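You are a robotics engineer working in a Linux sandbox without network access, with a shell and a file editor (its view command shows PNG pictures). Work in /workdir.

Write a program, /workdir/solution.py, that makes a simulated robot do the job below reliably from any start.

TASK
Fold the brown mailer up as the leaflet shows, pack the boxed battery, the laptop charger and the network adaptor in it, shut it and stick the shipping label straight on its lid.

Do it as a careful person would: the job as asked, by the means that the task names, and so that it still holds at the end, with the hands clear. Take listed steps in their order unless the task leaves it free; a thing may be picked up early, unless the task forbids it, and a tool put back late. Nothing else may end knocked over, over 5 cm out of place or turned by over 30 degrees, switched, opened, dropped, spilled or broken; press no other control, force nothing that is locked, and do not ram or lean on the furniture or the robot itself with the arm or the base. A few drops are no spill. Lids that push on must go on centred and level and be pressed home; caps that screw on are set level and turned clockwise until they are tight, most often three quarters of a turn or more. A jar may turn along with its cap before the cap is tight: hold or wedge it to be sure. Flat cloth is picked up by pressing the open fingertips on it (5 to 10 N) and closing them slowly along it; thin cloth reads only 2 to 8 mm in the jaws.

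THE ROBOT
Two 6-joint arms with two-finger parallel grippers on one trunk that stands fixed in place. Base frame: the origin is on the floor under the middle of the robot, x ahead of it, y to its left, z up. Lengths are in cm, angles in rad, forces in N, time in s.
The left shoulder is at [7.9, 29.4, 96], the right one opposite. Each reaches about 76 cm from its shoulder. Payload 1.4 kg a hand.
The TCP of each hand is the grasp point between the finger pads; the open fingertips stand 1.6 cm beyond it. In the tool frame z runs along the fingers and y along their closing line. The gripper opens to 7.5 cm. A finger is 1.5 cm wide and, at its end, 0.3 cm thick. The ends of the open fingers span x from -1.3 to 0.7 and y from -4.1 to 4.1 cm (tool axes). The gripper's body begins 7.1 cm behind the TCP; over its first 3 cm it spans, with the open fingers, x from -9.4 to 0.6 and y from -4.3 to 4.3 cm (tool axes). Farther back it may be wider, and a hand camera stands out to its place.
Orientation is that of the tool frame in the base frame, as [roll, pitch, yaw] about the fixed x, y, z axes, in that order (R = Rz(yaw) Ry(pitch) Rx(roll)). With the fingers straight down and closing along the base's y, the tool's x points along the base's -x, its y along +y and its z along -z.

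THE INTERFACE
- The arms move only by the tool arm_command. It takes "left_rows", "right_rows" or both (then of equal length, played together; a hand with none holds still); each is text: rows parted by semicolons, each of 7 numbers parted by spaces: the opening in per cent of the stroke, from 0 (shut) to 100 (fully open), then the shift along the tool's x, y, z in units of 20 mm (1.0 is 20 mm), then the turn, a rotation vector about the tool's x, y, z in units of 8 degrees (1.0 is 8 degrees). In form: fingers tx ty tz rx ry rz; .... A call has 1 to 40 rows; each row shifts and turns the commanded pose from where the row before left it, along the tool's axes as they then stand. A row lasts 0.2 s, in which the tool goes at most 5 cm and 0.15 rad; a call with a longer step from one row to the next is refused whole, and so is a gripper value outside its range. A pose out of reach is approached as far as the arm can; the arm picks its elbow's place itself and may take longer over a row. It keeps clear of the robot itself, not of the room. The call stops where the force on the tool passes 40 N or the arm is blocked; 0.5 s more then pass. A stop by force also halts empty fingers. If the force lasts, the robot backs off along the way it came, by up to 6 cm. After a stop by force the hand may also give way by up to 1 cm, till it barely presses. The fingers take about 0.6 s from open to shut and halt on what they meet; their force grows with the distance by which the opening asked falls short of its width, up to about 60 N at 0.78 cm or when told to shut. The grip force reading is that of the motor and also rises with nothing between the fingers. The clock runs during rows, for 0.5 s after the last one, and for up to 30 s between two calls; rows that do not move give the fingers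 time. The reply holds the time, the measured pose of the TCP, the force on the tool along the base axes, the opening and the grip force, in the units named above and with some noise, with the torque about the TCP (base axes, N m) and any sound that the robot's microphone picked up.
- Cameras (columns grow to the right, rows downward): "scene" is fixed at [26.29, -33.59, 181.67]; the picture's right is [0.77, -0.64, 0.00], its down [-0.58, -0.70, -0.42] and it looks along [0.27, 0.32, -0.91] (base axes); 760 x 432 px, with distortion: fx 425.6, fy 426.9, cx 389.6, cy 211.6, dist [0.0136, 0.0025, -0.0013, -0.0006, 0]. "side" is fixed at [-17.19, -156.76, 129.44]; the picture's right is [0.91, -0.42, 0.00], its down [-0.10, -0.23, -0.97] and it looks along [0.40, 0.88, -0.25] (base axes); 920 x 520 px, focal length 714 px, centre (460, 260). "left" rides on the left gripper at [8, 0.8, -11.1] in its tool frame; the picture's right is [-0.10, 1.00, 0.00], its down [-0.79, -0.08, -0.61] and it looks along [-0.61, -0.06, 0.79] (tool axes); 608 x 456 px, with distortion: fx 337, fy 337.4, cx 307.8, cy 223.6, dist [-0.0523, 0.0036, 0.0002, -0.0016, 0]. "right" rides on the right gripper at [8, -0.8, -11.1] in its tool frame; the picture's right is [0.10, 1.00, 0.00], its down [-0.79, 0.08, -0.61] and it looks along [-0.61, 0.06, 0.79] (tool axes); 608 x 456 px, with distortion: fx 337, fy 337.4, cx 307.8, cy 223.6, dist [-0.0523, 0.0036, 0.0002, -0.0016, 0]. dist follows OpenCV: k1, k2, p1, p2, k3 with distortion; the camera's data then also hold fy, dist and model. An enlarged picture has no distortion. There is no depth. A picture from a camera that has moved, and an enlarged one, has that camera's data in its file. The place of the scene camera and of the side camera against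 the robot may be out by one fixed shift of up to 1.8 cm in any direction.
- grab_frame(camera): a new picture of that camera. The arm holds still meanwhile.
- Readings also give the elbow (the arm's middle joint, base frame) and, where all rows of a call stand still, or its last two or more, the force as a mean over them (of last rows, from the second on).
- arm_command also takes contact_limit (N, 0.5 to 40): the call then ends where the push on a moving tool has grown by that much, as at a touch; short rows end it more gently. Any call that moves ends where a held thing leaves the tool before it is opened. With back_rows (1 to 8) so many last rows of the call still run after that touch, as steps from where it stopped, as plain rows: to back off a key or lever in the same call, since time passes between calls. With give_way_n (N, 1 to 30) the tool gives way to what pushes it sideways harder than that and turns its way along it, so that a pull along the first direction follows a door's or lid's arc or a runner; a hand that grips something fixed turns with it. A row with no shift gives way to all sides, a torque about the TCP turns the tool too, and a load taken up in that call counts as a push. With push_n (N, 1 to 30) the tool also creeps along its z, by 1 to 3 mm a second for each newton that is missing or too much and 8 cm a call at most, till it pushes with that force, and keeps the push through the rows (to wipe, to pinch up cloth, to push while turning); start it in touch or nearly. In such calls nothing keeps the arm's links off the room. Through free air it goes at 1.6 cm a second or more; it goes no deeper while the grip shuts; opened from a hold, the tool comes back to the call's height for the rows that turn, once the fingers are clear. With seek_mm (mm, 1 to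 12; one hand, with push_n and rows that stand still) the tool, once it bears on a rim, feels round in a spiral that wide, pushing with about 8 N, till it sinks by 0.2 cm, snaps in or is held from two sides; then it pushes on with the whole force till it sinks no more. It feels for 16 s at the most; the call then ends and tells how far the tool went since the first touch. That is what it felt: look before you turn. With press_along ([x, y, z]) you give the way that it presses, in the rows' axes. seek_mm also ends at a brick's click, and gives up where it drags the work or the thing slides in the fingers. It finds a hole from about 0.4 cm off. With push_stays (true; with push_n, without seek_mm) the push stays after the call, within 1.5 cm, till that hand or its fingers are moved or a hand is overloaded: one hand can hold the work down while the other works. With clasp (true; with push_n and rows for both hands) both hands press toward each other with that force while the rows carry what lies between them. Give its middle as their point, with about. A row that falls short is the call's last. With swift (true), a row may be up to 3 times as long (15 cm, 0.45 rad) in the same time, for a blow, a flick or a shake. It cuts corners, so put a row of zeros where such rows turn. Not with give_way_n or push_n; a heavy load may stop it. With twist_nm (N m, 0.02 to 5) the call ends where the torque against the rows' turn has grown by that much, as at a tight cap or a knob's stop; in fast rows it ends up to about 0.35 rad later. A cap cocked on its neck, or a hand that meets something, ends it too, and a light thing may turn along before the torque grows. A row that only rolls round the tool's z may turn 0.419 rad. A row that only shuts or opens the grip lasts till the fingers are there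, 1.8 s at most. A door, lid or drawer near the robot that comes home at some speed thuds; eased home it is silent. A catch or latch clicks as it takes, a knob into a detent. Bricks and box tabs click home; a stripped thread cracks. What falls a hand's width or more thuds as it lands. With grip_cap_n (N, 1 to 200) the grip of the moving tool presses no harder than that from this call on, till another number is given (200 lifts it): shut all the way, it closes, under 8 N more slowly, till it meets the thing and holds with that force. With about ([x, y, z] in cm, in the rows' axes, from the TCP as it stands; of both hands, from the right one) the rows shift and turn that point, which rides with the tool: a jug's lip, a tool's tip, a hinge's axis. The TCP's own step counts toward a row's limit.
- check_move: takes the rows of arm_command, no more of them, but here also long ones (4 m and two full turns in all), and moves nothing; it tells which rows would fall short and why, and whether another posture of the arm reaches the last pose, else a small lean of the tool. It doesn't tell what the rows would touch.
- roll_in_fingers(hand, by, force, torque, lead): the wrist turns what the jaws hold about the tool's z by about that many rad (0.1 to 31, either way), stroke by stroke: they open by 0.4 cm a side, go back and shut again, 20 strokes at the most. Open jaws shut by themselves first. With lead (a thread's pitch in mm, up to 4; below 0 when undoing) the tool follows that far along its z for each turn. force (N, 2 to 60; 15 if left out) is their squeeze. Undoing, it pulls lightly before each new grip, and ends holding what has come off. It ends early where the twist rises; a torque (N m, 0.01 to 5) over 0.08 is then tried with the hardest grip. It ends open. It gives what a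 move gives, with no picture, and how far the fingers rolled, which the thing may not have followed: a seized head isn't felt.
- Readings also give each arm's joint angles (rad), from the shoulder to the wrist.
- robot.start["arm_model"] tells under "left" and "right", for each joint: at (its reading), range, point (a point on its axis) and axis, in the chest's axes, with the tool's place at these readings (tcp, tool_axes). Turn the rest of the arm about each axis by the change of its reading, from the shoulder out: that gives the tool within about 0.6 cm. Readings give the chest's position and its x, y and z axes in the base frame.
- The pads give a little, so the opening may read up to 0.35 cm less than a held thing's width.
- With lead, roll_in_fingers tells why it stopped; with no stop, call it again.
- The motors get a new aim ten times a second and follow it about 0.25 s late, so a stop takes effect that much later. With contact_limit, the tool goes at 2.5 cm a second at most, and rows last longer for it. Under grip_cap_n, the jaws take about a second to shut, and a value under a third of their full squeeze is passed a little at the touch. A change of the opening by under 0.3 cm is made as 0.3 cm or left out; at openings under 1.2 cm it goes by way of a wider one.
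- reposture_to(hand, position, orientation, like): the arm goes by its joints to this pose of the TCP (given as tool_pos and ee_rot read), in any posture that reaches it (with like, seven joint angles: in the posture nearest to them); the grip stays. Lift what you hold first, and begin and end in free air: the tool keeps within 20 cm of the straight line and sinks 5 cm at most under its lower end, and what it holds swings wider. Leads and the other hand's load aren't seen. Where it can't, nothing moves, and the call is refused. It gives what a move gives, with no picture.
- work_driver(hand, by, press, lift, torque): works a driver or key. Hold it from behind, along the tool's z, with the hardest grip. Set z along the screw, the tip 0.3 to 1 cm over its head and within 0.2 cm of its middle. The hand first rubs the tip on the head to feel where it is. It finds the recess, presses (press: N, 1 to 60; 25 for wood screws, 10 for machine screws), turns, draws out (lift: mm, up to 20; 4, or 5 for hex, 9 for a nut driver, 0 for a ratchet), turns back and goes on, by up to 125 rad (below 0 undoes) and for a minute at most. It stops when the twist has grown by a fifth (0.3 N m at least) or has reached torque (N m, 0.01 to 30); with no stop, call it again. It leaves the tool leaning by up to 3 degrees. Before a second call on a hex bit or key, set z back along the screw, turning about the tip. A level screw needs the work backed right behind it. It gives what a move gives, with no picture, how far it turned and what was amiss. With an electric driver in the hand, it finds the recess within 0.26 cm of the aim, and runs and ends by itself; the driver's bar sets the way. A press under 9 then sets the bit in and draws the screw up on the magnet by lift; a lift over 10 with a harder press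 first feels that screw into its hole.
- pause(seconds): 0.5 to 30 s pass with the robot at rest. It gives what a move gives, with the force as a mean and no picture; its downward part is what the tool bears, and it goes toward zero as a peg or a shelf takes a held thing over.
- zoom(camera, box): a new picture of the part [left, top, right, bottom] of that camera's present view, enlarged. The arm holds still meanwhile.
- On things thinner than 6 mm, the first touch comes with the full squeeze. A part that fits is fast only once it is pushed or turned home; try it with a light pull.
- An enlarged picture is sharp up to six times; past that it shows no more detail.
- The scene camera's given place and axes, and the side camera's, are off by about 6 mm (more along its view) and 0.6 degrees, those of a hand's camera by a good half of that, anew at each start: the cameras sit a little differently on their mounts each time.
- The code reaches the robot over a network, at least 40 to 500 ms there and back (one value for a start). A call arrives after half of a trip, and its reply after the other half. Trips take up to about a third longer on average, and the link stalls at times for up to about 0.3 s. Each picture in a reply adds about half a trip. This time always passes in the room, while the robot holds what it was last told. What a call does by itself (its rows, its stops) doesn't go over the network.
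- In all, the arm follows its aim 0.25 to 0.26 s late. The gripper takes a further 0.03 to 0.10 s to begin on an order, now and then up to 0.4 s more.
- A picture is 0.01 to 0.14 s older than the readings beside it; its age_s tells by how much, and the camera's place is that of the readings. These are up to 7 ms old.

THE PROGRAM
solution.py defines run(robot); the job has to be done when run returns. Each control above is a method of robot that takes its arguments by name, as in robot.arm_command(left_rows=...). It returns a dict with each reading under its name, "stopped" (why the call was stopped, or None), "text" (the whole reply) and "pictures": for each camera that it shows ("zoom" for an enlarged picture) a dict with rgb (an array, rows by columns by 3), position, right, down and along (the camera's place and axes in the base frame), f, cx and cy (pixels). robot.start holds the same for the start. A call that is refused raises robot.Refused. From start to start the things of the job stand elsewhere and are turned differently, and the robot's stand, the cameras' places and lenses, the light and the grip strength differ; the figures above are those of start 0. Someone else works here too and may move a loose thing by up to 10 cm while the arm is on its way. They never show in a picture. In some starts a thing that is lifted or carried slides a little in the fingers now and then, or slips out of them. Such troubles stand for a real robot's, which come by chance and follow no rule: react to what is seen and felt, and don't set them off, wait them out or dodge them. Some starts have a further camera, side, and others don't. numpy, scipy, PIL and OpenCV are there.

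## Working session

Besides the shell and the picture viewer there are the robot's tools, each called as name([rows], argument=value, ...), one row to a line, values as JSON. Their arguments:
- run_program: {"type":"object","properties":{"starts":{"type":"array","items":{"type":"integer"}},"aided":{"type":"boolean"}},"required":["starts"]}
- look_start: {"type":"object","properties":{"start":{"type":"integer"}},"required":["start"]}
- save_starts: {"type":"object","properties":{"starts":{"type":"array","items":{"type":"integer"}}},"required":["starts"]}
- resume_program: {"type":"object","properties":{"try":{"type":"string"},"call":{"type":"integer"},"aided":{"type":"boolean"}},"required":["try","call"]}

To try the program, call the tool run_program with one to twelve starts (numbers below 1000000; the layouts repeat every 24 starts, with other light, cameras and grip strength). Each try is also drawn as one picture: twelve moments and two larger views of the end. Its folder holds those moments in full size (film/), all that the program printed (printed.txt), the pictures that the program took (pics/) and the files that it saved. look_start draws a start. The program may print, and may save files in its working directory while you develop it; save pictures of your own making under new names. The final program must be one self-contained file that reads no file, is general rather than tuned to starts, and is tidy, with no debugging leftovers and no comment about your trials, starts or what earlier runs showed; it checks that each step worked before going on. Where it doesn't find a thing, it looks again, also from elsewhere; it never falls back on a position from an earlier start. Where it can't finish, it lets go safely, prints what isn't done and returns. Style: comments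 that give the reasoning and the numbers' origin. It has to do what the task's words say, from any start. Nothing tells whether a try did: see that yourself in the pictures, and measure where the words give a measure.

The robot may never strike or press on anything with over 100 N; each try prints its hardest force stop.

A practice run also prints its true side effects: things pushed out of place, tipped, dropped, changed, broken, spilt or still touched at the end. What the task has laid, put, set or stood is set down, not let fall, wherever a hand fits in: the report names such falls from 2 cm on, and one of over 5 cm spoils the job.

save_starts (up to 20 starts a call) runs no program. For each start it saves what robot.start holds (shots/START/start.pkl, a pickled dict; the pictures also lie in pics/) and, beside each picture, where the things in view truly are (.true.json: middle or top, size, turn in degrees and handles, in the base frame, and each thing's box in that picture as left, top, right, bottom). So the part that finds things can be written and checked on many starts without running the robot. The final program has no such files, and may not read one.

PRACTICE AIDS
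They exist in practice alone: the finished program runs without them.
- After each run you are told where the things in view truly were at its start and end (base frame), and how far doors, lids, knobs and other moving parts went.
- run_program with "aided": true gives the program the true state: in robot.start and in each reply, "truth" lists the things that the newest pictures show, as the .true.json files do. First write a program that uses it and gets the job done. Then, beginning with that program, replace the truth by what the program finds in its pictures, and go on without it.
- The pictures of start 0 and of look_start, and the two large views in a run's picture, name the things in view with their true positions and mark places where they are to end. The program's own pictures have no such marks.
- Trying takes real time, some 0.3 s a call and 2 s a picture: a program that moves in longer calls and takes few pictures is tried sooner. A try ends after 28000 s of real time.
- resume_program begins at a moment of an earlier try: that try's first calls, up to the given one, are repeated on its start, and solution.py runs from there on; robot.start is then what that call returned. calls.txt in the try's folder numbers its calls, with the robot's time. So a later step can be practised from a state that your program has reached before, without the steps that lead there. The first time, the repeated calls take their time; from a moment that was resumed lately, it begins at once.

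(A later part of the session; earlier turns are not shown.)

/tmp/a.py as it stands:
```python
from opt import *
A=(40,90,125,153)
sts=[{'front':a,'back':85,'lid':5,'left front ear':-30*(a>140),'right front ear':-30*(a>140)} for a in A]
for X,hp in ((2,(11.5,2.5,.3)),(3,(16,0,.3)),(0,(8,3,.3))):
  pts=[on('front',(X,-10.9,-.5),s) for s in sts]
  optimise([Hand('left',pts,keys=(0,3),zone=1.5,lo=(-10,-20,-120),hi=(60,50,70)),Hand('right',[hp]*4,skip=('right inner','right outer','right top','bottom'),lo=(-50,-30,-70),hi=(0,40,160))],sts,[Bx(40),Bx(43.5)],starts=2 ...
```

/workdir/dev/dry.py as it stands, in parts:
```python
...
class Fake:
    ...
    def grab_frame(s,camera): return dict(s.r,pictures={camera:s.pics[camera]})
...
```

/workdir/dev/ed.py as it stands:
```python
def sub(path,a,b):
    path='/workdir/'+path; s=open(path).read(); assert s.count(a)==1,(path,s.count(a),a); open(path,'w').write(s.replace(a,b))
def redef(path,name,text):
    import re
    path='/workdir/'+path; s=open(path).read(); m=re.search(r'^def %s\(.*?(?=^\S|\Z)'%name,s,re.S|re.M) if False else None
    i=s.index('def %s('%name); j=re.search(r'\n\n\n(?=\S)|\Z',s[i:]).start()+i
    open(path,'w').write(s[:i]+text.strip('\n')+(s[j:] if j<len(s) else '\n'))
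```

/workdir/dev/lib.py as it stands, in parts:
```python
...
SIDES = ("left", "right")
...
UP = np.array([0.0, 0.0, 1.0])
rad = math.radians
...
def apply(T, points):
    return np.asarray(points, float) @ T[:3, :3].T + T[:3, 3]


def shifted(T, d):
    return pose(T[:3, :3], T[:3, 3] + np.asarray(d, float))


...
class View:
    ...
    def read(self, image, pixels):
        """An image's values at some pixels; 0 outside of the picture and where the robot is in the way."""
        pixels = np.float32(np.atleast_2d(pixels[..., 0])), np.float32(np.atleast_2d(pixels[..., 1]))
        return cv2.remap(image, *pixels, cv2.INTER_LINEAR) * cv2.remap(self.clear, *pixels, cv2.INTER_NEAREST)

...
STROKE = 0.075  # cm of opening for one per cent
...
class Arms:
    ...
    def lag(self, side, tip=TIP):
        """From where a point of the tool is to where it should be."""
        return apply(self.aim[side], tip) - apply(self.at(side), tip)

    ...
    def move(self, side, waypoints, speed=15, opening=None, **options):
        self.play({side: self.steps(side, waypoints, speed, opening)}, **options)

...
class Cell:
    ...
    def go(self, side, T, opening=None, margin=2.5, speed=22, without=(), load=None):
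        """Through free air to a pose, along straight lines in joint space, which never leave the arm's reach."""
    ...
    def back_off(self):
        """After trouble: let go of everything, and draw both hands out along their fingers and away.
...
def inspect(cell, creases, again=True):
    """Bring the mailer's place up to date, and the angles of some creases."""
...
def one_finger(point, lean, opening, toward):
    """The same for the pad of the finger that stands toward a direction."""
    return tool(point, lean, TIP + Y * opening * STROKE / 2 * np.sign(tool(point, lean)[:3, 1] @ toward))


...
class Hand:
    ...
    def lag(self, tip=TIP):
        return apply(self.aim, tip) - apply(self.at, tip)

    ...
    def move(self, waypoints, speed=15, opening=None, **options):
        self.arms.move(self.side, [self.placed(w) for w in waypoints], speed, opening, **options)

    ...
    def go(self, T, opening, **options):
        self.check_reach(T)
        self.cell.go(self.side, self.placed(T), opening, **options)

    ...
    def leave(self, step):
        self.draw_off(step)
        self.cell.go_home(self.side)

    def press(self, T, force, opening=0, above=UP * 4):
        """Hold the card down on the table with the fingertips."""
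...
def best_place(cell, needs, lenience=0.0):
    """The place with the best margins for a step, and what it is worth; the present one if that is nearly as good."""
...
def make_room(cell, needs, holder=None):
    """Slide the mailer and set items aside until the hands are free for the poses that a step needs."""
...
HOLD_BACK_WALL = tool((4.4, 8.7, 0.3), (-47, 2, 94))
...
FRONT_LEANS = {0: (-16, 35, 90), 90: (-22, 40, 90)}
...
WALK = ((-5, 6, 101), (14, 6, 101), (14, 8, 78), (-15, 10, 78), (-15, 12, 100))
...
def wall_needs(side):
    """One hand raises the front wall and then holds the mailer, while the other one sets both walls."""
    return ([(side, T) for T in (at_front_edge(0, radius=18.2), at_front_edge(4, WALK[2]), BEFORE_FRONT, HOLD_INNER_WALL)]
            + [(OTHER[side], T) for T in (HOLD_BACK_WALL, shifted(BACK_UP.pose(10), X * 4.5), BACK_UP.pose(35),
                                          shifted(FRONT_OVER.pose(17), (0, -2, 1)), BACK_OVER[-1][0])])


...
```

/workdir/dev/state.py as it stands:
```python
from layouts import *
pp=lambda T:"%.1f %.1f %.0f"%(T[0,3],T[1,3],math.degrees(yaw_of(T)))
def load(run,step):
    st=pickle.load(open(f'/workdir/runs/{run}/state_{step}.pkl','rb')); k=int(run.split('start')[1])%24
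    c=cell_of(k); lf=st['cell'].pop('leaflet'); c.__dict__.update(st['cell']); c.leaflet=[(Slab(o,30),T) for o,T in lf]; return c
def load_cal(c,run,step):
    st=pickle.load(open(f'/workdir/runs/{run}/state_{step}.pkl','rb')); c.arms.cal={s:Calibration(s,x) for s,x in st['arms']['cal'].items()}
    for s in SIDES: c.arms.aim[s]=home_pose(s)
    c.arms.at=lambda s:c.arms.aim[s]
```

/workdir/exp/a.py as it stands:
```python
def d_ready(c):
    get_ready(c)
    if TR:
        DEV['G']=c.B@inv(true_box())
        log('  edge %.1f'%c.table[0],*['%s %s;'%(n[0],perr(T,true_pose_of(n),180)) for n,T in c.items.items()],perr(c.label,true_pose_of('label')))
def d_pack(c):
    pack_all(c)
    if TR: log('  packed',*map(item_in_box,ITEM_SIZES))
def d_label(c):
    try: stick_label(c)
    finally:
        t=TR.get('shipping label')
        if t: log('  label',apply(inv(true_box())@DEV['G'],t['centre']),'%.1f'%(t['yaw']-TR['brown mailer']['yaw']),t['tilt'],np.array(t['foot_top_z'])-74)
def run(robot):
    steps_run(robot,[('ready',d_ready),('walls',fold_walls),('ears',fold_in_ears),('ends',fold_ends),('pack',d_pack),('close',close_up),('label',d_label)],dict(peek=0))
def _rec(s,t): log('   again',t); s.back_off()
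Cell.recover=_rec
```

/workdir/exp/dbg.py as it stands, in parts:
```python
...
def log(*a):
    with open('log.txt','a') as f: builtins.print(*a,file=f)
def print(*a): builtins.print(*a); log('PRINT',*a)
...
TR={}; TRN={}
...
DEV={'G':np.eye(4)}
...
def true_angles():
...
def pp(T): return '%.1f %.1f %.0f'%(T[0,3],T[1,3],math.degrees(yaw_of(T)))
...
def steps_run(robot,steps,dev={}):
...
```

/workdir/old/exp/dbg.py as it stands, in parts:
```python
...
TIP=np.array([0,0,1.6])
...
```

```bash
cd /workdir; cat > exp/crk.py <<'E'
def height(hand):
    hand.cell.robot.grab_frame(camera='scene'); t=TR['brown mailer front wall'] if 'brown mailer front wall' in TR else TR['front wall']
    return round(t['centre'][2]-74.15,1)
def try_crack(hand,tag,walk=WALK,push=7,ang=4,up=1,down=-3,x=0,op=0,rep=2,sp=6,toward=Y,fake=8):
    def E(a,lean,r=17.02): return one_finger((4+x,4.9-r*math.cos(rad(a)),r*math.sin(rad(a))+.05),lean,fake,toward)
    W=list(walk); before,edge=E(0,W[0],18.2),E(0,W[0])
    hand.go(shifted(before,UP*3),op,margin=1.5)
    hand.move([before,(before,-8*UP),(before,-8*UP)],4)
    hand.move([(edge,(0,2,-7)),(edge,(0,push,-6)),(edge,(0,push,down))],3)
    out=[hand.lag()]; felt=17.1+np.clip(hand.lag()[1],-1.2,0.8); n=0
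    A=list(zip(np.broadcast_to(ang,len(W)),W))
    for a,lean in A:
        if np.linalg.norm(hand.lag())<1.8:
            hand.move([(E(a,lean,felt),(0,push,up))]*rep,sp); n+=1; out+=[height(hand)]
    ok=np.linalg.norm(hand.lag())<1.8
    log(tag,'OK' if ok else 'SLIP %d'%n,*out,hand.lag())
    hand.move([(hand.aim,(0,2,0)),E(A[-1][0],W[-1],19)] if ok else [shifted(hand.aim,UP*3)],8)
    return ok
def the_hand(c): return Hand(c,max(SIDES,key=lambda side:best_place(c,wall_needs(side))[1]))
def d_room(c):
    hand=the_hand(c); make_room(c,wall_needs(hand.side)); DEV['side']=hand.side
    log('side',hand.side,pp(c.B)); c.back_off(); holder=hand.other
    holder.press(HOLD_BACK_WALL,20); holder.move([(HOLD_BACK_WALL,(0,-4,-21))])

def variants():
    ty=lambda t:[(a,t,z) for a,b,z in WALK]
    return [('o2',dict(walk=ty(2))),('o6',dict(walk=ty(6))),('o-3',dict(walk=ty(-3))),('o-8',dict(walk=ty(-8))),('side',dict(walk=[(-20,36,0)]*2,fake=0)),
      ('padyaw',dict(walk=[(0,-3,150)]*2,x=5,op=100,fake=100,toward=-Y)),('padyaw2',dict(walk=[(0,-3,30)]*2,x=5,op=100,fake=100,toward=-Y))]

def d_crack(c):
    hand=Hand(c,DEV['side'])
    for tag,k in variants():
        try:
            try_crack(hand,tag,**k); hand.leave(UP*4); inspect(c,[])
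        except Trouble as t: log(tag,t); hand.leave(UP*4)

def run(robot):
    steps_run(robot,[('ready',d_ready),('room',d_room),('crack',d_crack)],dict(peek=0))
E
python3 build.py exp/dbg.py exp/trk.py exp/a.py exp/crk.py 157.86:room
cat > /tmp/t.py <<'E'
from state import *; import lib
import numpy as np
for az in (150,30,101):
    T=lib.one_finger((9,-12.1,0),(0,-3,az),100,-lib.Y); print(az,[lib.apply(T,(0,s*3.75,1.6)).round(1) for s in (-1,1)])
E
dev/py /tmp/t.py
```

```text
resume 157_start86 call 86
150 [array([ 2.5, -8.4, -0.2]), array([  9. , -12.1,   0. ])]
30 [array([15.5, -8.4, -0.2]), array([  9. , -12.1,   0. ])]
101 [array([ 7.6, -4.7, -0.4]), array([  9. , -12.1,   0. ])]
```

```bash
cd /workdir; python3 - <<'E'
p='exp/crk.py'; s=open(p).read()
s=s.replace("""      ('padyaw',dict(walk=[(0,-3,150)]*2,x=5,op=100,fake=100,toward=-Y)),('padyaw2',dict(walk=[(0,-3,30)]*2,x=5,op=100,fake=100,toward=-Y))]""","""      ('padflat',dict(walk=[(0,2,90)]*2,op=100,fake=100,toward=-Y)),('pad79',dict(walk=[(5,2,82)]*2,op=100,fake=100,toward=-Y))]""")
open(p,'w').write(s)
E
python3 build.py exp/dbg.py exp/trk.py exp/a.py exp/crk.py 157.86:room
```

```text
resume 157_start86 call 86
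```

resume_program(try="157_start86", call=86, aided=true)

```text
start 86: the program ran to its end; ended at 319 s after 65 calls; force stops 0; side effects: sp box is still touched; picture: runs/161_start86/film.png
truly, at the start (base frame, cm): brown mailer middle [47.6, 2.0, 74.1], turned -120.0 degrees; boxed battery middle [52.0, 40.3, 74.8], turned 109.0 degrees; brown mailer inside top [47.9, 1.8, 74.3], turned -120.0 degrees; laptop charger middle [31.2, 43.1, 75.1], turned 69.0 degrees; network adaptor middle [36.7, -32.8, 74.8], turned -91.0 degrees; shipping label middle [56.2, -30.5, 81.5], turned -108.0 degrees; brown mailer right front ear middle [34.3, -4.4, 74.1], turned to -0.0 degrees (shut 90.0, open 0.0); brown mailer right wall top middle [38.7, -13.7, 74.1], turned to 0.0 degrees (shut 90.0, open 0.0); brown mailer right outer wall middle [40.7, -10.2, 74.1], turned to -0.0 degrees (shut 90.0, open 0.0); brown mailer right inner wall middle [36.8, -17.0, 74.1], turned to 0.0 degrees (shut 90.0, open 0.0); brown mailer front wall middle [40.2, 6.2, 74.1], turned to -0.0 degrees (shut 90.0, open 0.0); brown mailer right back ear middle [48.9, -12.7, 74.1], turned to 0.0 degrees (shut 90.0, open 0.0); brown mailer back wall middle [55.0, -2.3, 74.1], turned to -0.0 degrees (shut 90.0, open 0.0); brown mailer left front ear middle [46.3, 16.7, 74.1], turned to -0.0 degrees (shut 90.0, open 0.0); brown mailer right lid wing middle [56.3, -16.7, 74.1], turned to 0.0 degrees (shut 90.0, open 0.0); brown mailer left outer wall middle [54.5, 14.1, 74.1], turned to -0.0 degrees (shut 90.0, open 0.0)
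truly, at the end (base frame, cm): brown mailer middle [41.4, -1.8, 74.1], turned -78.0 degrees; boxed battery middle [52.0, 40.3, 74.8], turned 109.0 degrees; brown mailer inside top [41.8, -1.8, 74.3], turned -78.0 degrees; laptop charger middle [31.2, 43.1, 75.1], turned 69.0 degrees; network adaptor middle [36.7, -32.8, 74.8], turned -91.0 degrees; shipping label middle [56.2, -30.5, 81.5], turned -108.0 degrees; brown mailer back wall middle [49.8, -0.1, 74.1], turned to 0.0 degrees (shut 90.0, open 0.0); brown mailer left back ear middle [47.2, 11.7, 74.2], turned to 0.0 degrees (shut 90.0, open 0.0); brown mailer left outer wall middle [38.6, 11.9, 74.2], turned to 0.0 degrees (shut 90.0, open 0.0); brown mailer front wall middle [33.1, -3.5, 74.2], turned to 0.8 degrees (shut 90.0, open 0.0); brown mailer left wall top middle [37.8, 15.8, 74.2], turned to 0.1 degrees (shut 90.0, open 0.0); brown mailer left front ear middle [30.8, 8.4, 74.2], turned to 0.2 degrees (shut 90.0, open 0.0); brown mailer lid middle [58.0, 1.5, 74.2], turned to 0.0 degrees (shut 90.0, open 0.0); brown mailer left lid wing middle [55.5, 13.1, 74.2], turned to 0.0 degrees (shut 90.0, open 0.0); brown mailer left inner wall middle [37.1, 19.6, 74.2], turned to 0.0 degrees (shut 90.0, open 0.0); brown mailer right back ear middle [52.1, -12.1, 74.2], turned to 0.1 degrees (shut 90.0, open 0.0)
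truly, parts that move: brown mailer right front ear turns from 90 (shut) to 0 (open) degrees: -0 at the start, -0 to 0.1 on the way, 0 at the end; brown mailer right wall top turns from 90 (shut) to 0 (open) degrees: 0 at the start, 0 to 0 on the way, 0 at the end; brown mailer right outer wall turns from 90 (shut) to 0 (open) degrees: -0 at the start, -0 to 0.4 on the way, 0.1 at the end; brown mailer right inner wall turns from 90 (shut) to 0 (open) degrees: 0 at the start, 0 to 0 on the way, 0 at the end; brown mailer front wall turns from 90 (shut) to 0 (open) degrees: -0 at the start, -0 to 8.6 on the way, 0.8 at the end; brown mailer right back ear turns from 90 (shut) to 0 (open) degrees: 0 at the start, 0 to 0.1 on the way, 0.1 at the end; brown mailer back wall turns from 90 (shut) to 0 (open) degrees: -0 at the start, -0 to 2 on the way, 0 at the end; brown mailer left front ear turns from 90 (shut) to 0 (open) degrees: -0 at the start, -0 to 0.2 on the way, 0.2 at the end
```

```bash
cd /workdir; grep -v "^  see [0-9]* $" runs/161_start86/log.txt | tail -n 22 | cut -c1-200
```

```text
o2 SLIP 2 [ 0.2 -0.5  0. ] 0.8 0.0 [ 1.4 -4.5 -1.4]
o6 SLIP 0 [ 1.4 -4.4 -1.2] [ 1.4 -4.4 -1.2]
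o-3 SLIP 1 [ 0.2 -0.4  0.1] 0.0 [ 1.3 -4.3 -0.6]
o-8 SLIP 2 [0.1 0.  0.1] 0.5 0.0 [ 1.3 -4.8 -1. ]
   SHORT 125 right hand out of reach, approached as far as the arm can: row 15 (row 15: the arm would meet the robot's body; short by 1.0 cm and 0.017 rad)
side the right hand did not get where it was sent
padflat OK [0.2 0.  0.1] 0.3 0.4 [ 0.2 -0.1  0.5]
pad79 OK [0.2 0.1 0.2] 0.3 0.3 [ 0.2 -0.1  0.7]
== crack n151 t319 p15 cpu3 41.4 -2.0 -78 
```

```bash
cd /workdir; cat > /tmp/e.py <<'E'
from ed import *
p='exp/crk.py'
redef(p,'variants','''def edge_z(hand):
    hand.cell.robot.grab_frame(camera='scene'); b,f=TR['back wall']['now'],TR['front wall']['now']
    return 17.02*math.sin(rad(b))+7.22*math.sin(rad(f)),b,f
def creep(hand,tag,stages,op=100,push=7,up=1):
    def E(a,lean,r=17.02): return one_finger((4,4.9-r*math.cos(rad(a)),r*math.sin(rad(a))+.05),lean,op,-Y)
    l0=stages[0][1]; before,edge=E(0,l0,18.2),E(0,l0)
    hand.go(shifted(before,UP*3),op,margin=1.5)
    hand.move([before,(before,-8*UP),(before,-8*UP)],4)
    hand.move([(edge,(0,2,-7)),(edge,(0,push,-6)),(edge,(0,push,-3))],3)
    felt=17.1+np.clip(hand.lag()[1],-1.2,0.8); T=hand.at
    pts=[TIP+(x,s*op*STROKE/2,0) for x in(.6,-.6) for s in(-1,1)]; near=sorted(pts,key=lambda p:apply(T,p)[1])[:2]
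    z0=min(apply(T,p)[2] for p in near); out=['%.2f'%edge_z(hand)[0]]
    for a,lean in stages:
        hand.move([(E(a,lean,felt),(0,push,up))]*2,6); e,b,f=edge_z(hand)
        if np.linalg.norm(hand.lag())>1.8: out.append('SLIP'); break
        out.append('| %.0f(b%.1f f%.1f) %.1f %.1f'%(e*10,b,f,*[10*(apply(hand.at,p)[2]-z0-e) for p in near]))
    log(tag,*out)
    hand.move([(hand.aim,(0,2,0)),E(a,lean,19)] if out[-1]!='SLIP' else [shifted(hand.aim,UP*3)],8)
def variants():
    return [('base',dict(stages=[(a,WALK[0]) for a in(1,2,3,4,4,4,6)],op=45)),('flat',dict(stages=[(a,(0,2,90)) for a in(1,2,3,4,4,4,6,8,10,12)])),
      ('flat follow',dict(stages=[(a,(0,3-a,90)) for a in(0,2,4,6,8,10,12,15,18)])),('yaw2',dict(stages=[(a,(-3,2.5,98)) for a in(1,2,3,4,4,4,6,8)]))]
''')
sub(p,"try_crack(hand,tag,**k);","creep(hand,tag,**k);")
E
cd dev; PYTHONPATH=. python3 /tmp/e.py && cd .. && tail -n 12 exp/crk.py | cut -c1-80 && python3 build.py exp/dbg.py exp/trk.py exp/a.py exp/crk.py 157.86:room
```

```text
Traceback (most recent call last):
  File "/tmp/e.py", line 25, in <module>
    sub(p,"try_crack(hand,tag,**k);","creep(hand,tag,**k);")
    ~~~^^^^^^^^^^^^^^^^^^^^^^^^^^^^^^^^^^^^^^^^^^^^^^^^^^^^^
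  File "/workdir/dev/ed.py", line 2, in sub
    path='/workdir/'+path; s=open(path).read(); assert s.count(a)==1,(path,s.count(a),a); open(path,'w').write(s.replace(a,b))
                                                       ^^^^^^^^^^^^^
AssertionError: ('/workdir/exp/crk.py', 0, 'try_crack(hand,tag,**k);')
```

resume_program(try="157_start86", call=86, aided=true)

```text
start 86: the program ran to its end; ended at 322 s after 67 calls; force stops 0; side effects: sp box is still touched; picture: runs/162_start86/film.png
truly, at the start (base frame, cm): brown mailer middle [47.6, 2.0, 74.1], turned -120.0 degrees; boxed battery middle [52.0, 40.3, 74.8], turned 109.0 degrees; brown mailer inside top [47.9, 1.8, 74.3], turned -120.0 degrees; laptop charger middle [31.2, 43.1, 75.1], turned 69.0 degrees; network adaptor middle [36.7, -32.8, 74.8], turned -91.0 degrees; shipping label middle [56.2, -30.5, 81.5], turned -108.0 degrees; brown mailer right front ear middle [34.3, -4.4, 74.1], turned to -0.0 degrees (shut 90.0, open 0.0); brown mailer right wall top middle [38.7, -13.7, 74.1], turned to 0.0 degrees (shut 90.0, open 0.0); brown mailer right outer wall middle [40.7, -10.2, 74.1], turned to -0.0 degrees (shut 90.0, open 0.0); brown mailer right inner wall middle [36.8, -17.0, 74.1], turned to 0.0 degrees (shut 90.0, open 0.0); brown mailer front wall middle [40.2, 6.2, 74.1], turned to -0.0 degrees (shut 90.0, open 0.0); brown mailer right back ear middle [48.9, -12.7, 74.1], turned to 0.0 degrees (shut 90.0, open 0.0); brown mailer back wall middle [55.0, -2.3, 74.1], turned to -0.0 degrees (shut 90.0, open 0.0); brown mailer left front ear middle [46.3, 16.7, 74.1], turned to -0.0 degrees (shut 90.0, open 0.0); brown mailer right lid wing middle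 [56.3, -16.7, 74.1], turned to 0.0 degrees (shut 90.0, open 0.0); brown mailer left outer wall middle [54.5, 14.1, 74.1], turned to -0.0 degrees (shut 90.0, open 0.0)
truly, at the end (base frame, cm): brown mailer middle [41.5, -1.8, 74.1], turned -78.0 degrees; boxed battery middle [52.0, 40.3, 74.8], turned 109.0 degrees; brown mailer inside top [41.9, -1.7, 74.3], turned -78.0 degrees; laptop charger middle [31.2, 43.1, 75.1], turned 69.0 degrees; network adaptor middle [36.7, -32.8, 74.8], turned -91.0 degrees; shipping label middle [56.2, -30.5, 81.5], turned -108.0 degrees; brown mailer back wall middle [49.9, -0.1, 74.1], turned to 0.0 degrees (shut 90.0, open 0.0); brown mailer left back ear middle [47.3, 11.8, 74.2], turned to 0.0 degrees (shut 90.0, open 0.0); brown mailer left outer wall middle [38.7, 11.9, 74.2], turned to 0.0 degrees (shut 90.0, open 0.0); brown mailer front wall middle [33.2, -3.5, 74.2], turned to 0.1 degrees (shut 90.0, open 0.0); brown mailer left wall top middle [37.9, 15.8, 74.2], turned to 0.1 degrees (shut 90.0, open 0.0); brown mailer left front ear middle [30.8, 8.4, 74.2], turned to 0.2 degrees (shut 90.0, open 0.0); brown mailer lid middle [58.1, 1.6, 74.2], turned to 0.0 degrees (shut 90.0, open 0.0); brown mailer left lid wing middle [55.6, 13.2, 74.2], turned to 0.0 degrees (shut 90.0, open 0.0); brown mailer left inner wall middle [37.1, 19.6, 74.2], turned to 0.0 degrees (shut 90.0, open 0.0); brown mailer right back ear middle [52.2, -12.0, 74.2], turned to 0.1 degrees (shut 90.0, open 0.0)
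truly, parts that move: brown mailer right front ear turns from 90 (shut) to 0 (open) degrees: -0 at the start, -0 to 0.1 on the way, 0 at the end; brown mailer right wall top turns from 90 (shut) to 0 (open) degrees: 0 at the start, 0 to 0 on the way, 0 at the end; brown mailer right outer wall turns from 90 (shut) to 0 (open) degrees: -0 at the start, -0 to 0.4 on the way, 0.2 at the end; brown mailer right inner wall turns from 90 (shut) to 0 (open) degrees: 0 at the start, 0 to 0 on the way, 0 at the end; brown mailer front wall turns from 90 (shut) to 0 (open) degrees: -0 at the start, -0 to 8.8 on the way, 0.1 at the end; brown mailer right back ear turns from 90 (shut) to 0 (open) degrees: 0 at the start, 0 to 0.1 on the way, 0.1 at the end; brown mailer back wall turns from 90 (shut) to 0 (open) degrees: -0 at the start, -0 to 2 on the way, 0 at the end; brown mailer left front ear turns from 90 (shut) to 0 (open) degrees: -0 at the start, -0 to 0.2 on the way, 0.2 at the end
```

```bash
cd /workdir; grep -v "^  see [0-9]* $" runs/162_start86/log.txt | tail -n 22 | cut -c1-400
```

```text
o2 SLIP 2 [ 0.2 -0.5  0. ] 0.8 0.0 [ 1.4 -4.5 -1.4]
o6 SLIP 0 [ 1.5 -4.5 -1.4] [ 1.5 -4.5 -1.4]
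o-3 SLIP 2 [ 0.2 -0.4  0.1] 0.4 0.0 [ 1.1 -4.9 -1.3]
o-8 SLIP 2 [0.  0.  0.1] 0.5 0.0 [ 1.2 -4.9 -1.1]
   SHORT 127 right hand out of reach, approached as far as the arm can: row 15 (row 15: the arm would meet the robot's body; short by 0.9 cm and 0.017 rad)
side the right hand did not get where it was sent
padflat OK [0.2 0.  0. ] 0.4 0.4 [ 0.2 -0.1  0.3]
pad79 OK [0.3 0.1 0.2] 0.4 0.4 [ 0.2 -0.1  0.4]
== crack n153 t322 p16 cpu3 41.5 -2.0 -78 
```

```bash
cd /workdir; cat > exp/crk0.py <<'E'
def the_hand(c): return Hand(c,max(SIDES,key=lambda side:best_place(c,wall_needs(side))[1]))
def d_room(c):
    hand=the_hand(c); make_room(c,wall_needs(hand.side)); DEV['side']=hand.side
    log('side',hand.side,pp(c.B)); c.back_off(); holder=hand.other
    holder.press(HOLD_BACK_WALL,20); holder.move([(HOLD_BACK_WALL,(0,-4,-21))])
def edge_z(hand):
    hand.cell.robot.grab_frame(camera='scene'); A=true_angles(); b,f=A['back'],A['front']
    return 17.02*math.sin(rad(b))+7.22*math.sin(rad(f)),b,f
def d_crack(c):
    hand=Hand(c,DEV['side'])
    for tag,k in variants():
        try: trial(hand,tag,**k); hand.leave(UP*4); inspect(c,[])
        except Trouble as t: log(tag,t); hand.leave(UP*4)
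def run(robot):
    steps_run(robot,[('ready',d_ready),('room',d_room),('crack',d_crack)],dict(peek=0))
E
cat > exp/crk.py <<'E'
def trial(hand,tag,stages,op=100,push=7,up=1):
    def E(a,lean,r=17.02): return one_finger((4,4.9-r*math.cos(rad(a)),r*math.sin(rad(a))+.05),lean,op,-Y)
    l0=stages[0][1]; before,edge=E(0,l0,18.2),E(0,l0)
    hand.go(shifted(before,UP*3),op,margin=1.5)
    hand.move([before,(before,-8*UP),(before,-8*UP)],4)
    hand.move([(edge,(0,2,-7)),(edge,(0,push,-6)),(edge,(0,push,-3))],3)
    felt=17.1+np.clip(hand.lag()[1],-1.2,0.8); T=hand.at
    pts=[TIP+(x,s*op*STROKE/2,0) for x in(.6,-.6) for s in(-1,1)]; near=sorted(pts,key=lambda p:apply(T,p)[1])[:2]
    z0=min(apply(T,p)[2] for p in near); out=['%.2f'%edge_z(hand)[0]]
    for a,lean in stages:
        hand.move([(E(a,lean,felt),(0,push,up))]*2,6); e,b,f=edge_z(hand)
        if np.linalg.norm(hand.lag())>1.8: out.append('SLIP'); break
        out.append('| %.0f(b%.1f f%.1f) %.1f %.1f'%(e*10,b,f,*[10*(apply(hand.at,p)[2]-z0-e) for p in near]))
    log(tag,*out)
    hand.move([(hand.aim,(0,2,0)),E(a,lean,19)] if out[-1]!='SLIP' else [shifted(hand.aim,UP*3)],8)
def variants():
    return [('base',dict(stages=[(a,WALK[0]) for a in(1,2,3,4,4,4,6)],op=45)),('flat',dict(stages=[(a,(0,2,90)) for a in(1,2,3,4,4,4,6,8,10,12)])),
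      ('flat follow',dict(stages=[(a,(0,3-a,90)) for a in(0,2,4,6,8,10,12,15,18)])),('yaw2',dict(stages=[(a,(-3,2.5,98)) for a in(1,2,3,4,4,4,6,8)]))]
E
sed -i "s/A=true_angles(); b,f=A\['back'\],A\['front'\]/b,f=TR['back wall']['now'],TR['front wall']['now']/" exp/crk0.py
python3 build.py exp/dbg.py exp/trk.py exp/a.py exp/crk0.py exp/crk.py 157.86:room; python3 -c "
import pickle; s=pickle.load(open('runs/157_start86/state_room.pkl','rb')); print(s['TR']['back wall'], s['TR']['front wall']['now'])"
```

```text
resume 157_start86 call 86
{'name': 'brown mailer back wall', 'centre': [49.4, -0.3, 74.1], 'moves': 'turns', 'axis': [0.17, -0.99, 0.0], 'pivot': [45.8, -1.0, 74.1], 'now': 0.0, 'shut_open': [90.0, 0.0]} -0.0
```

resume_program(try="157_start86", call=86, aided=true)

```text
start 86: the program ran to its end; ended at 294 s after 87 calls; force stops 0; side effects: sp box is still touched; picture: runs/163_start86/film.png
truly, at the start (base frame, cm): brown mailer middle [47.6, 2.0, 74.1], turned -120.0 degrees; boxed battery middle [52.0, 40.3, 74.8], turned 109.0 degrees; brown mailer inside top [47.9, 1.8, 74.3], turned -120.0 degrees; laptop charger middle [31.2, 43.1, 75.1], turned 69.0 degrees; network adaptor middle [36.7, -32.8, 74.8], turned -91.0 degrees; shipping label middle [56.2, -30.5, 81.5], turned -108.0 degrees; brown mailer right front ear middle [34.3, -4.4, 74.1], turned to -0.0 degrees (shut 90.0, open 0.0); brown mailer right wall top middle [38.7, -13.7, 74.1], turned to 0.0 degrees (shut 90.0, open 0.0); brown mailer right outer wall middle [40.7, -10.2, 74.1], turned to -0.0 degrees (shut 90.0, open 0.0); brown mailer right inner wall middle [36.8, -17.0, 74.1], turned to 0.0 degrees (shut 90.0, open 0.0); brown mailer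 front wall middle [40.2, 6.2, 74.1], turned to -0.0 degrees (shut 90.0, open 0.0); brown mailer right back ear middle [48.9, -12.7, 74.1], turned to 0.0 degrees (shut 90.0, open 0.0); brown mailer back wall middle [55.0, -2.3, 74.1], turned to -0.0 degrees (shut 90.0, open 0.0); brown mailer left front ear middle [46.3, 16.7, 74.1], turned to -0.0 degrees (shut 90.0, open 0.0); brown mailer right lid wing middle [56.3, -16.7, 74.1], turned to 0.0 degrees (shut 90.0, open 0.0); brown mailer left outer wall middle [54.5, 14.1, 74.1], turned to -0.0 degrees (shut 90.0, open 0.0)
truly, at the end (base frame, cm): brown mailer middle [41.5, -1.9, 74.1], turned -78.0 degrees; boxed battery middle [52.0, 40.3, 74.8], turned 109.0 degrees; brown mailer inside top [41.9, -1.8, 74.3], turned -78.0 degrees; laptop charger middle [31.2, 43.1, 75.1], turned 69.0 degrees; network adaptor middle [36.7, -32.8, 74.8], turned -91.0 degrees; shipping label middle [56.2, -30.5, 81.5], turned -108.0 degrees; brown mailer back wall middle [49.9, -0.1, 74.1], turned to 0.0 degrees (shut 90.0, open 0.0); brown mailer left back ear middle [47.2, 11.8, 74.2], turned to 0.0 degrees (shut 90.0, open 0.0); brown mailer left outer wall middle [38.6, 11.8, 74.2], turned to 0.1 degrees (shut 90.0, open 0.0); brown mailer front wall middle [33.2, -3.7, 74.2], turned to -0.0 degrees (shut 90.0, open 0.0); brown mailer left wall top middle [37.8, 15.7, 74.2], turned to -0.0 degrees (shut 90.0, open 0.0); brown mailer left front ear middle [30.8, 8.2, 74.2], turned to 0.1 degrees (shut 90.0, open 0.0); brown mailer lid middle [58.1, 1.7, 74.2], turned to 0.0 degrees (shut 90.0, open 0.0); brown mailer left lid wing middle [55.5, 13.3, 74.2], turned to 0.0 degrees (shut 90.0, open 0.0); brown mailer left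 inner wall middle [36.9, 19.5, 74.2], turned to -0.0 degrees (shut 90.0, open 0.0); brown mailer right back ear middle [52.3, -12.0, 74.2], turned to 0.1 degrees (shut 90.0, open 0.0)
truly, parts that move: brown mailer right front ear turns from 90 (shut) to 0 (open) degrees: -0 at the start, -0 to 0.1 on the way, 0 at the end; brown mailer right wall top turns from 90 (shut) to 0 (open) degrees: 0 at the start, 0 to 0 on the way, 0 at the end; brown mailer right outer wall turns from 90 (shut) to 0 (open) degrees: -0 at the start, -0 to 0.6 on the way, 0.2 at the end; brown mailer right inner wall turns from 90 (shut) to 0 (open) degrees: 0 at the start, 0 to 0 on the way, 0 at the end; brown mailer front wall turns from 90 (shut) to 0 (open) degrees: -0 at the start, -0 to 11.2 on the way, -0 at the end; brown mailer right back ear turns from 90 (shut) to 0 (open) degrees: 0 at the start, 0 to 0.1 on the way, 0.1 at the end; brown mailer back wall turns from 90 (shut) to 0 (open) degrees: -0 at the start, -0 to 3.5 on the way, 0 at the end; brown mailer left front ear turns from 90 (shut) to 0 (open) degrees: -0 at the start, -0 to 0.2 on the way, 0.1 at the end
```

```bash
cd /workdir; grep -v "^  see [0-9]* $" runs/163_start86/log.txt | tail -n 22 | cut -c1-400
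```

```text
base 0.00 | 2(b0.2 f1.4) 1.0 0.2 | 5(b0.6 f2.6) 1.3 0.5 | 8(b1.2 f3.2) 1.2 0.4 | 11(b2.0 f3.9) 0.9 0.1 | 11(b2.0 f3.9) 0.9 0.1 | 11(b2.0 f3.9) 1.0 0.2 | 17(b3.5 f5.1) 1.2 0.4
flat 0.00 | 3(b0.0 f2.6) 0.1 0.2 | 5(b0.0 f3.6) 0.5 0.6 | 6(b0.0 f4.4) 0.4 0.5 | 8(b0.0 f6.7) 0.6 0.7 | 8(b0.0 f6.7) 0.6 0.7 | 8(b0.0 f6.7) 0.7 0.8 | 15(b1.4 f8.4) 0.7 0.9 | 20(b2.6 f9.9) -0.0 0.1 SLIP
flat follow 0.00 | 2(b0.0 f1.6) 0.3 0.2 | 9(b0.0 f7.0) 0.1 0.0 SLIP
yaw2 0.05 | 4(b0.0 f2.8) 0.3 -0.3 | 4(b0.0 f3.5) 0.3 -0.2 | 6(b0.0 f4.7) 0.4 -0.2 | 9(b0.0 f7.0) 0.2 -0.4 | 9(b0.0 f7.0) 0.2 -0.4 | 9(b0.0 f7.1) 0.1 -0.5 | 14(b0.0 f11.2) 0.4 -0.1 SLIP
== crack n173 t294 p35 cpu3 41.5 -2.0 -78 
```

```bash
cd /workdir; cat > exp/crk.py <<'E'
def trial(hand,tag,stages,op=100,push=7,first=7,up=1,sp=6):
    def E(a,lean,r=17.02): return one_finger((4,4.9-r*math.cos(rad(a)),r*math.sin(rad(a))+.05),lean,op,-Y)
    l0=stages[0][1]; before,edge=E(0,l0,18.2),E(0,l0)
    hand.go(shifted(before,UP*3),op,margin=1.5)
    hand.move([before,(before,-8*UP),(before,-8*UP)],4)
    hand.move([(edge,(0,2,-7)),(edge,(0,first,-6)),(edge,(0,push,-3))],3)
    felt=17.1+np.clip(hand.lag()[1],-1.2,0.8); out=[hand.lag()]
    for a,lean in stages:
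        if np.linalg.norm(hand.lag())>1.5: break
        hand.move([(E(a,lean,felt),(0,push,up))]*2,sp); out.append('%.1f'%hand.lag()[1])
    ok=np.linalg.norm(hand.lag())<1.5
    log(tag,'OK edge %.1f'%edge_z(hand)[0] if ok else 'SLIP at %d %s'%(len(out)-1,stages[max(len(out)-2,0)]),*out)
    hand.move([(hand.aim,(0,2,0)),E(a,lean,19)] if ok else [shifted(hand.aim,UP*3)],8)
def plan(l0,ty,az,az2=78):
    return [(1,l0),(2,l0),(3,(l0[0],ty,az))]+[(3,(t,ty,az)) for t in(0,5,10,14)]+[(3,(14,ty+2,az2)),(4,(-15,ty+4,az2))]
def variants():
    return [('V1',dict(stages=plan(WALK[0],6,101),op=45)),('V2',dict(stages=plan(WALK[0],6,101),op=45,push=4.5)),
      ('V3',dict(stages=plan((-3,3.5,96),8,96),push=5)),('V4',dict(stages=plan((-3,3.5,96),20,96),push=5)),('V5',dict(stages=plan(WALK[0],20,101),op=45)),
      ('V6',dict(stages=plan((-1,3.5,92),8,92),push=6)),('V7',dict(stages=plan((-3,3.5,96),8,96),push=3.5)),('V8',dict(stages=plan((-3,3.5,96),8,96),push=7)),
      ('V9',dict(stages=[(a,(-t,p,180-z)) for a,(t,p,z) in plan((-3,3.5,96),8,96)],push=5))]
E
python3 build.py exp/dbg.py exp/trk.py exp/a.py exp/crk0.py exp/crk.py 157.86:room
```

```text
resume 157_start86 call 86
```

resume_program(try="157_start86", call=86, aided=true)

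```text
start 86: the program ran to its end; ended at 405 s after 120 calls; force stops 0; side effects: sp box is still touched; picture: runs/164_start86/film.png
truly, at the start (base frame, cm): brown mailer middle [47.6, 2.0, 74.1], turned -120.0 degrees; boxed battery middle [52.0, 40.3, 74.8], turned 109.0 degrees; brown mailer inside top [47.9, 1.8, 74.3], turned -120.0 degrees; laptop charger middle [31.2, 43.1, 75.1], turned 69.0 degrees; network adaptor middle [36.7, -32.8, 74.8], turned -91.0 degrees; shipping label middle [56.2, -30.5, 81.5], turned -108.0 degrees; brown mailer right front ear middle [34.3, -4.4, 74.1], turned to -0.0 degrees (shut 90.0, open 0.0); brown mailer right wall top middle [38.7, -13.7, 74.1], turned to 0.0 degrees (shut 90.0, open 0.0); brown mailer right outer wall middle [40.7, -10.2, 74.1], turned to -0.0 degrees (shut 90.0, open 0.0); brown mailer right inner wall middle [36.8, -17.0, 74.1], turned to 0.0 degrees (shut 90.0, open 0.0); brown mailer front wall middle [40.2, 6.2, 74.1], turned to -0.0 degrees (shut 90.0, open 0.0); brown mailer right back ear middle [48.9, -12.7, 74.1], turned to 0.0 degrees (shut 90.0, open 0.0); brown mailer back wall middle [55.0, -2.3, 74.1], turned to -0.0 degrees (shut 90.0, open 0.0); brown mailer left front ear middle [46.3, 16.7, 74.1], turned to -0.0 degrees (shut 90.0, open 0.0); brown mailer right lid wing middle [56.3, -16.7, 74.1], turned to 0.0 degrees (shut 90.0, open 0.0); brown mailer left outer wall middle [54.5, 14.1, 74.1], turned to -0.0 degrees (shut 90.0, open 0.0)
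truly, at the end (base frame, cm): brown mailer middle [41.4, -1.9, 74.1], turned -79.0 degrees; boxed battery middle [52.0, 40.3, 74.8], turned 109.0 degrees; brown mailer inside top [41.8, -1.8, 74.3], turned -79.0 degrees; laptop charger middle [31.2, 43.1, 75.1], turned 69.0 degrees; network adaptor middle [36.7, -32.8, 74.8], turned -91.0 degrees; shipping label middle [56.2, -30.5, 81.5], turned -108.0 degrees; brown mailer back wall middle [49.8, -0.1, 74.2], turned to 0.0 degrees (shut 90.0, open 0.0); brown mailer left back ear middle [47.2, 11.7, 74.2], turned to 0.0 degrees (shut 90.0, open 0.0); brown mailer left outer wall middle [38.6, 11.9, 74.1], turned to 0.0 degrees (shut 90.0, open 0.0); brown mailer front wall middle [33.0, -3.5, 74.2], turned to 0.0 degrees (shut 90.0, open 0.0); brown mailer left wall top middle [37.8, 15.8, 74.2], turned to 0.0 degrees (shut 90.0, open 0.0); brown mailer left front ear middle [30.7, 8.4, 74.2], turned to 0.2 degrees (shut 90.0, open 0.0); brown mailer lid middle [58.0, 1.5, 74.2], turned to -0.0 degrees (shut 90.0, open 0.0); brown mailer left lid wing middle [55.5, 13.1, 74.2], turned to 0.0 degrees (shut 90.0, open 0.0); brown mailer left inner wall middle [37.0, 19.6, 74.2], turned to 0.0 degrees (shut 90.0, open 0.0); brown mailer right back ear middle [52.0, -12.1, 74.2], turned to 0.1 degrees (shut 90.0, open 0.0)
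truly, parts that move: brown mailer right front ear turns from 90 (shut) to 0 (open) degrees: -0 at the start, -0 to 0.1 on the way, 0 at the end; brown mailer right wall top turns from 90 (shut) to 0 (open) degrees: 0 at the start, 0 to 0 on the way, 0 at the end; brown mailer right outer wall turns from 90 (shut) to 0 (open) degrees: -0 at the start, -0 to 0.5 on the way, 0.1 at the end; brown mailer right inner wall turns from 90 (shut) to 0 (open) degrees: 0 at the start, 0 to 0 on the way, 0 at the end; brown mailer front wall turns from 90 (shut) to 0 (open) degrees: -0 at the start, -0 to 12.5 on the way, 0 at the end; brown mailer right back ear turns from 90 (shut) to 0 (open) degrees: 0 at the start, 0 to 0.1 on the way, 0.1 at the end; brown mailer back wall turns from 90 (shut) to 0 (open) degrees: -0 at the start, -0 to 2.9 on the way, 0 at the end; brown mailer left front ear turns from 90 (shut) to 0 (open) degrees: -0 at the start, -0 to 0.2 on the way, 0.2 at the end
```

```bash
cd /workdir; grep -v "^  see [0-9]* $" runs/164_start86/log.txt | tail -n 22 | cut -c1-400
```

```text
V1 SLIP at 8 (3, (14, 8, 78)) [ 0.  -0.3  0. ] -0.2 -0.2 -0.2 -0.2 -0.2 -0.2 -0.2 -4.3
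V2 SLIP at 3 (3, (-5, 6, 101)) [ 0.4 -0.2  0. ] -0.1 -0.1 -2.1
V3 OK edge 1.7 [ 0.2 -0.3  0. ] -0.1 -0.1 -0.1 -0.2 -0.1 -0.1 -0.2 -0.1 -0.2
V4 SLIP at 5 (3, (5, 20, 96)) [0.1 0.1 0.1] -0.1 -0.1 -0.1 -0.2 -2.4
V5 SLIP at 3 (3, (-5, 20, 101)) [0.1 0.1 0. ] -0.1 -0.1 -5.0
V6 OK edge 1.6 [0.1 0.1 0.2] -0.1 -0.1 -0.2 -0.2 -0.2 -0.2 -0.2 -0.1 -0.3
V7 SLIP at 4 (3, (0, 8, 96)) [-0.   0.2  0.2] -0.1 -0.1 -0.1 -2.4
V8 SLIP at 7 (3, (14, 8, 96)) [-0.   0.1  0.2] -0.1 -0.1 -0.2 -0.2 -0.3 -0.3 -3.3
V9 SLIP at 6 (3, (-10, 8, 84)) [0.1 0.2 0.2] -0.1 -0.1 -0.1 -0.2 -0.2 -3.1
== crack n206 t405 p11 cpu5 41.4 -2.1 -78 
```

```bash
cd /workdir; cat > exp/crk.py <<'E'
def trial(hand,tag,stages,op=100,push=6,first=7,up=1,sp=6,rep=2,split=False):
    def E(a,lean,r=17.02): return one_finger((4,4.9-r*math.cos(rad(a)),r*math.sin(rad(a))+.05),lean,op,-Y)
    l0=stages[0][1]; before,edge=E(0,l0,18.2),E(0,l0)
    hand.go(shifted(before,UP*3),op,margin=1.5)
    hand.move([before,(before,-8*UP),(before,-8*UP)],4)
    hand.move([(edge,(0,2,-7)),(edge,(0,first,-6)),(edge,(0,push,-3))],3)
    felt=17.1+np.clip(hand.lag()[1],-1.2,0.8); out=[hand.lag()]; n=0
    for part in ([[s] for s in stages] if split else [stages[:2],stages[2:3],stages[3:4],stages[4:]]):
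        if np.linalg.norm(hand.lag())>1.5: break
        hand.move([(E(a,lean,felt),(0,push,up)) for a,lean in part for _ in range(rep)],sp); n+=len(part)
    if np.linalg.norm(hand.lag())>1.5:
        log(tag,'SLIP',n,*out); hand.move([shifted(hand.aim,UP*3)],8); return
    lean,under=FRONT_LEANS[0],felt-1.2
    hand.move([(E(5,lean,felt),(0,5,1)),(E(5,lean,under),(0,2,1)),(E(9,lean,under),(0,0,2))],6)
    e=edge_z(hand)[0]; log(tag,'OK' if e>2 else 'LOST','%.1f'%e,*out)
    hand.move([E(4,lean,under),E(4,lean,19)],8)
def plan(l0=(0,3.5,90),first=(14,6,90),s=1,az=12):
    P=[(1,l0),(2.5,l0),(3,first),(3,(first[0],8,90-az)),(4,(-15,10,90-az)),(4,(-15,12,100))]
    if s<0: P=[(a,(-t,p,180-z)) for a,(t,p,z) in P]+[(4,(-15,12,100))]
    return P
def variants():
    V=[('B',dict(stages=plan())),('A',dict(stages=plan((-1,3.5,92),(14,8,92)))),('C',dict(stages=plan(s=-1))),('D',dict(stages=plan(first=(20,6,90)))),
      ('E',dict(stages=plan(),push=5)),('F',dict(stages=plan(first=(14,3.5,90)),push=8)),('G',dict(stages=plan((0,3.5,90),(14,6,86),az=8))),('H',dict(stages=plan((-3,3.5,96),(14,6,90))))]
    return V+V[:2]
E
python3 build.py exp/dbg.py exp/trk.py exp/a.py exp/crk0.py exp/crk.py 157.86:room
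```

```text
resume 157_start86 call 86
```

resume_program(try="157_start86", call=86, aided=true)

```text
start 86: the program ran to its end; ended at 424 s after 110 calls; force stops 0; side effects: sp box is still touched; picture: runs/165_start86/film.png
truly, at the start (base frame, cm): brown mailer middle [47.6, 2.0, 74.1], turned -120.0 degrees; boxed battery middle [52.0, 40.3, 74.8], turned 109.0 degrees; brown mailer inside top [47.9, 1.8, 74.3], turned -120.0 degrees; laptop charger middle [31.2, 43.1, 75.1], turned 69.0 degrees; network adaptor middle [36.7, -32.8, 74.8], turned -91.0 degrees; shipping label middle [56.2, -30.5, 81.5], turned -108.0 degrees; brown mailer right front ear middle [34.3, -4.4, 74.1], turned to -0.0 degrees (shut 90.0, open 0.0); brown mailer right wall top middle [38.7, -13.7, 74.1], turned to 0.0 degrees (shut 90.0, open 0.0); brown mailer right outer wall middle [40.7, -10.2, 74.1], turned to -0.0 degrees (shut 90.0, open 0.0); brown mailer right inner wall middle [36.8, -17.0, 74.1], turned to 0.0 degrees (shut 90.0, open 0.0); brown mailer front wall middle [40.2, 6.2, 74.1], turned to -0.0 degrees (shut 90.0, open 0.0); brown mailer right back ear middle [48.9, -12.7, 74.1], turned to 0.0 degrees (shut 90.0, open 0.0); brown mailer back wall middle [55.0, -2.3, 74.1], turned to -0.0 degrees (shut 90.0, open 0.0); brown mailer left front ear middle [46.3, 16.7, 74.1], turned to -0.0 degrees (shut 90.0, open 0.0); brown mailer right lid wing middle [56.3, -16.7, 74.1], turned to 0.0 degrees (shut 90.0, open 0.0); brown mailer left outer wall middle [54.5, 14.1, 74.1], turned to -0.0 degrees (shut 90.0, open 0.0)
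truly, at the end (base frame, cm): brown mailer middle [41.6, -1.8, 74.1], turned -78.0 degrees; boxed battery middle [52.0, 40.3, 74.8], turned 109.0 degrees; brown mailer inside top [41.9, -1.8, 74.3], turned -78.0 degrees; laptop charger middle [31.2, 43.1, 75.1], turned 69.0 degrees; network adaptor middle [36.7, -32.8, 74.8], turned -91.0 degrees; shipping label middle [56.2, -30.5, 81.5], turned -108.0 degrees; brown mailer back wall middle [49.9, -0.1, 74.2], turned to 0.0 degrees (shut 90.0, open 0.0); brown mailer left back ear middle [47.2, 11.8, 74.2], turned to 0.0 degrees (shut 90.0, open 0.0); brown mailer left outer wall middle [38.6, 11.8, 74.2], turned to 0.0 degrees (shut 90.0, open 0.0); brown mailer front wall middle [33.2, -3.6, 74.2], turned to -0.0 degrees (shut 90.0, open 0.0); brown mailer left wall top middle [37.8, 15.7, 74.2], turned to 0.0 degrees (shut 90.0, open 0.0); brown mailer left front ear middle [30.8, 8.3, 74.2], turned to 0.2 degrees (shut 90.0, open 0.0); brown mailer lid middle [58.1, 1.7, 74.2], turned to -0.0 degrees (shut 90.0, open 0.0); brown mailer left lid wing middle [55.5, 13.3, 74.2], turned to 0.0 degrees (shut 90.0, open 0.0); brown mailer left inner wall middle [37.0, 19.5, 74.2], turned to 0.0 degrees (shut 90.0, open 0.0); brown mailer right back ear middle [52.3, -12.0, 74.2], turned to 0.1 degrees (shut 90.0, open 0.0)
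truly, parts that move: brown mailer right front ear turns from 90 (shut) to 0 (open) degrees: -0 at the start, -0 to 0.1 on the way, 0 at the end; brown mailer right wall top turns from 90 (shut) to 0 (open) degrees: 0 at the start, 0 to 0 on the way, 0 at the end; brown mailer right outer wall turns from 90 (shut) to 0 (open) degrees: -0 at the start, -0 to 0.9 on the way, 0.2 at the end; brown mailer right inner wall turns from 90 (shut) to 0 (open) degrees: 0 at the start, 0 to 0 on the way, 0 at the end; brown mailer front wall turns from 90 (shut) to 0 (open) degrees: -0 at the start, -0 to 11.8 on the way, -0 at the end; brown mailer right back ear turns from 90 (shut) to 0 (open) degrees: 0 at the start, 0 to 0.1 on the way, 0.1 at the end; brown mailer back wall turns from 90 (shut) to 0 (open) degrees: -0 at the start, -0 to 5 on the way, 0 at the end; brown mailer left front ear turns from 90 (shut) to 0 (open) degrees: -0 at the start, -0 to 0.2 on the way, 0.2 at the end
```

```bash
cd /workdir; grep -v "^  see [0-9]* $" runs/165_start86/log.txt | tail -n 22 | cut -c1-400
```

```text
B OK 2.1 [ 0.1 -0.4  0.1]
A SLIP 3 [ 0.1 -0.4  0.1]
C SLIP 7 [ 0.2 -0.4  0.1]
   SHORT 124 right hand out of reach, approached as far as the arm can: row 4 (row 4: the arm would meet the other arm; short by 0.1 cm and 0.07 rad)
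   SHORT 126 right hand out of reach, approached as far as the arm can: row 2 (row 2: the arm would meet the other arm; short by 1.0 cm and 0.052 rad)
D SLIP 4 [-0.   0.   0.2]
E SLIP 6 [0.1 0.1 0.2]
F SLIP 3 [ 0.1 -0.   0.1]
G SLIP 6 [0.  0.1 0.2]
H LOST 0.0 [0.2 0.1 0.1]
B SLIP 6 [0.2 0.  0.2]
A SLIP 3 [0.1 0.  0.1]
== crack n196 t423 p12 cpu5 41.5 -2.1 -78 
```

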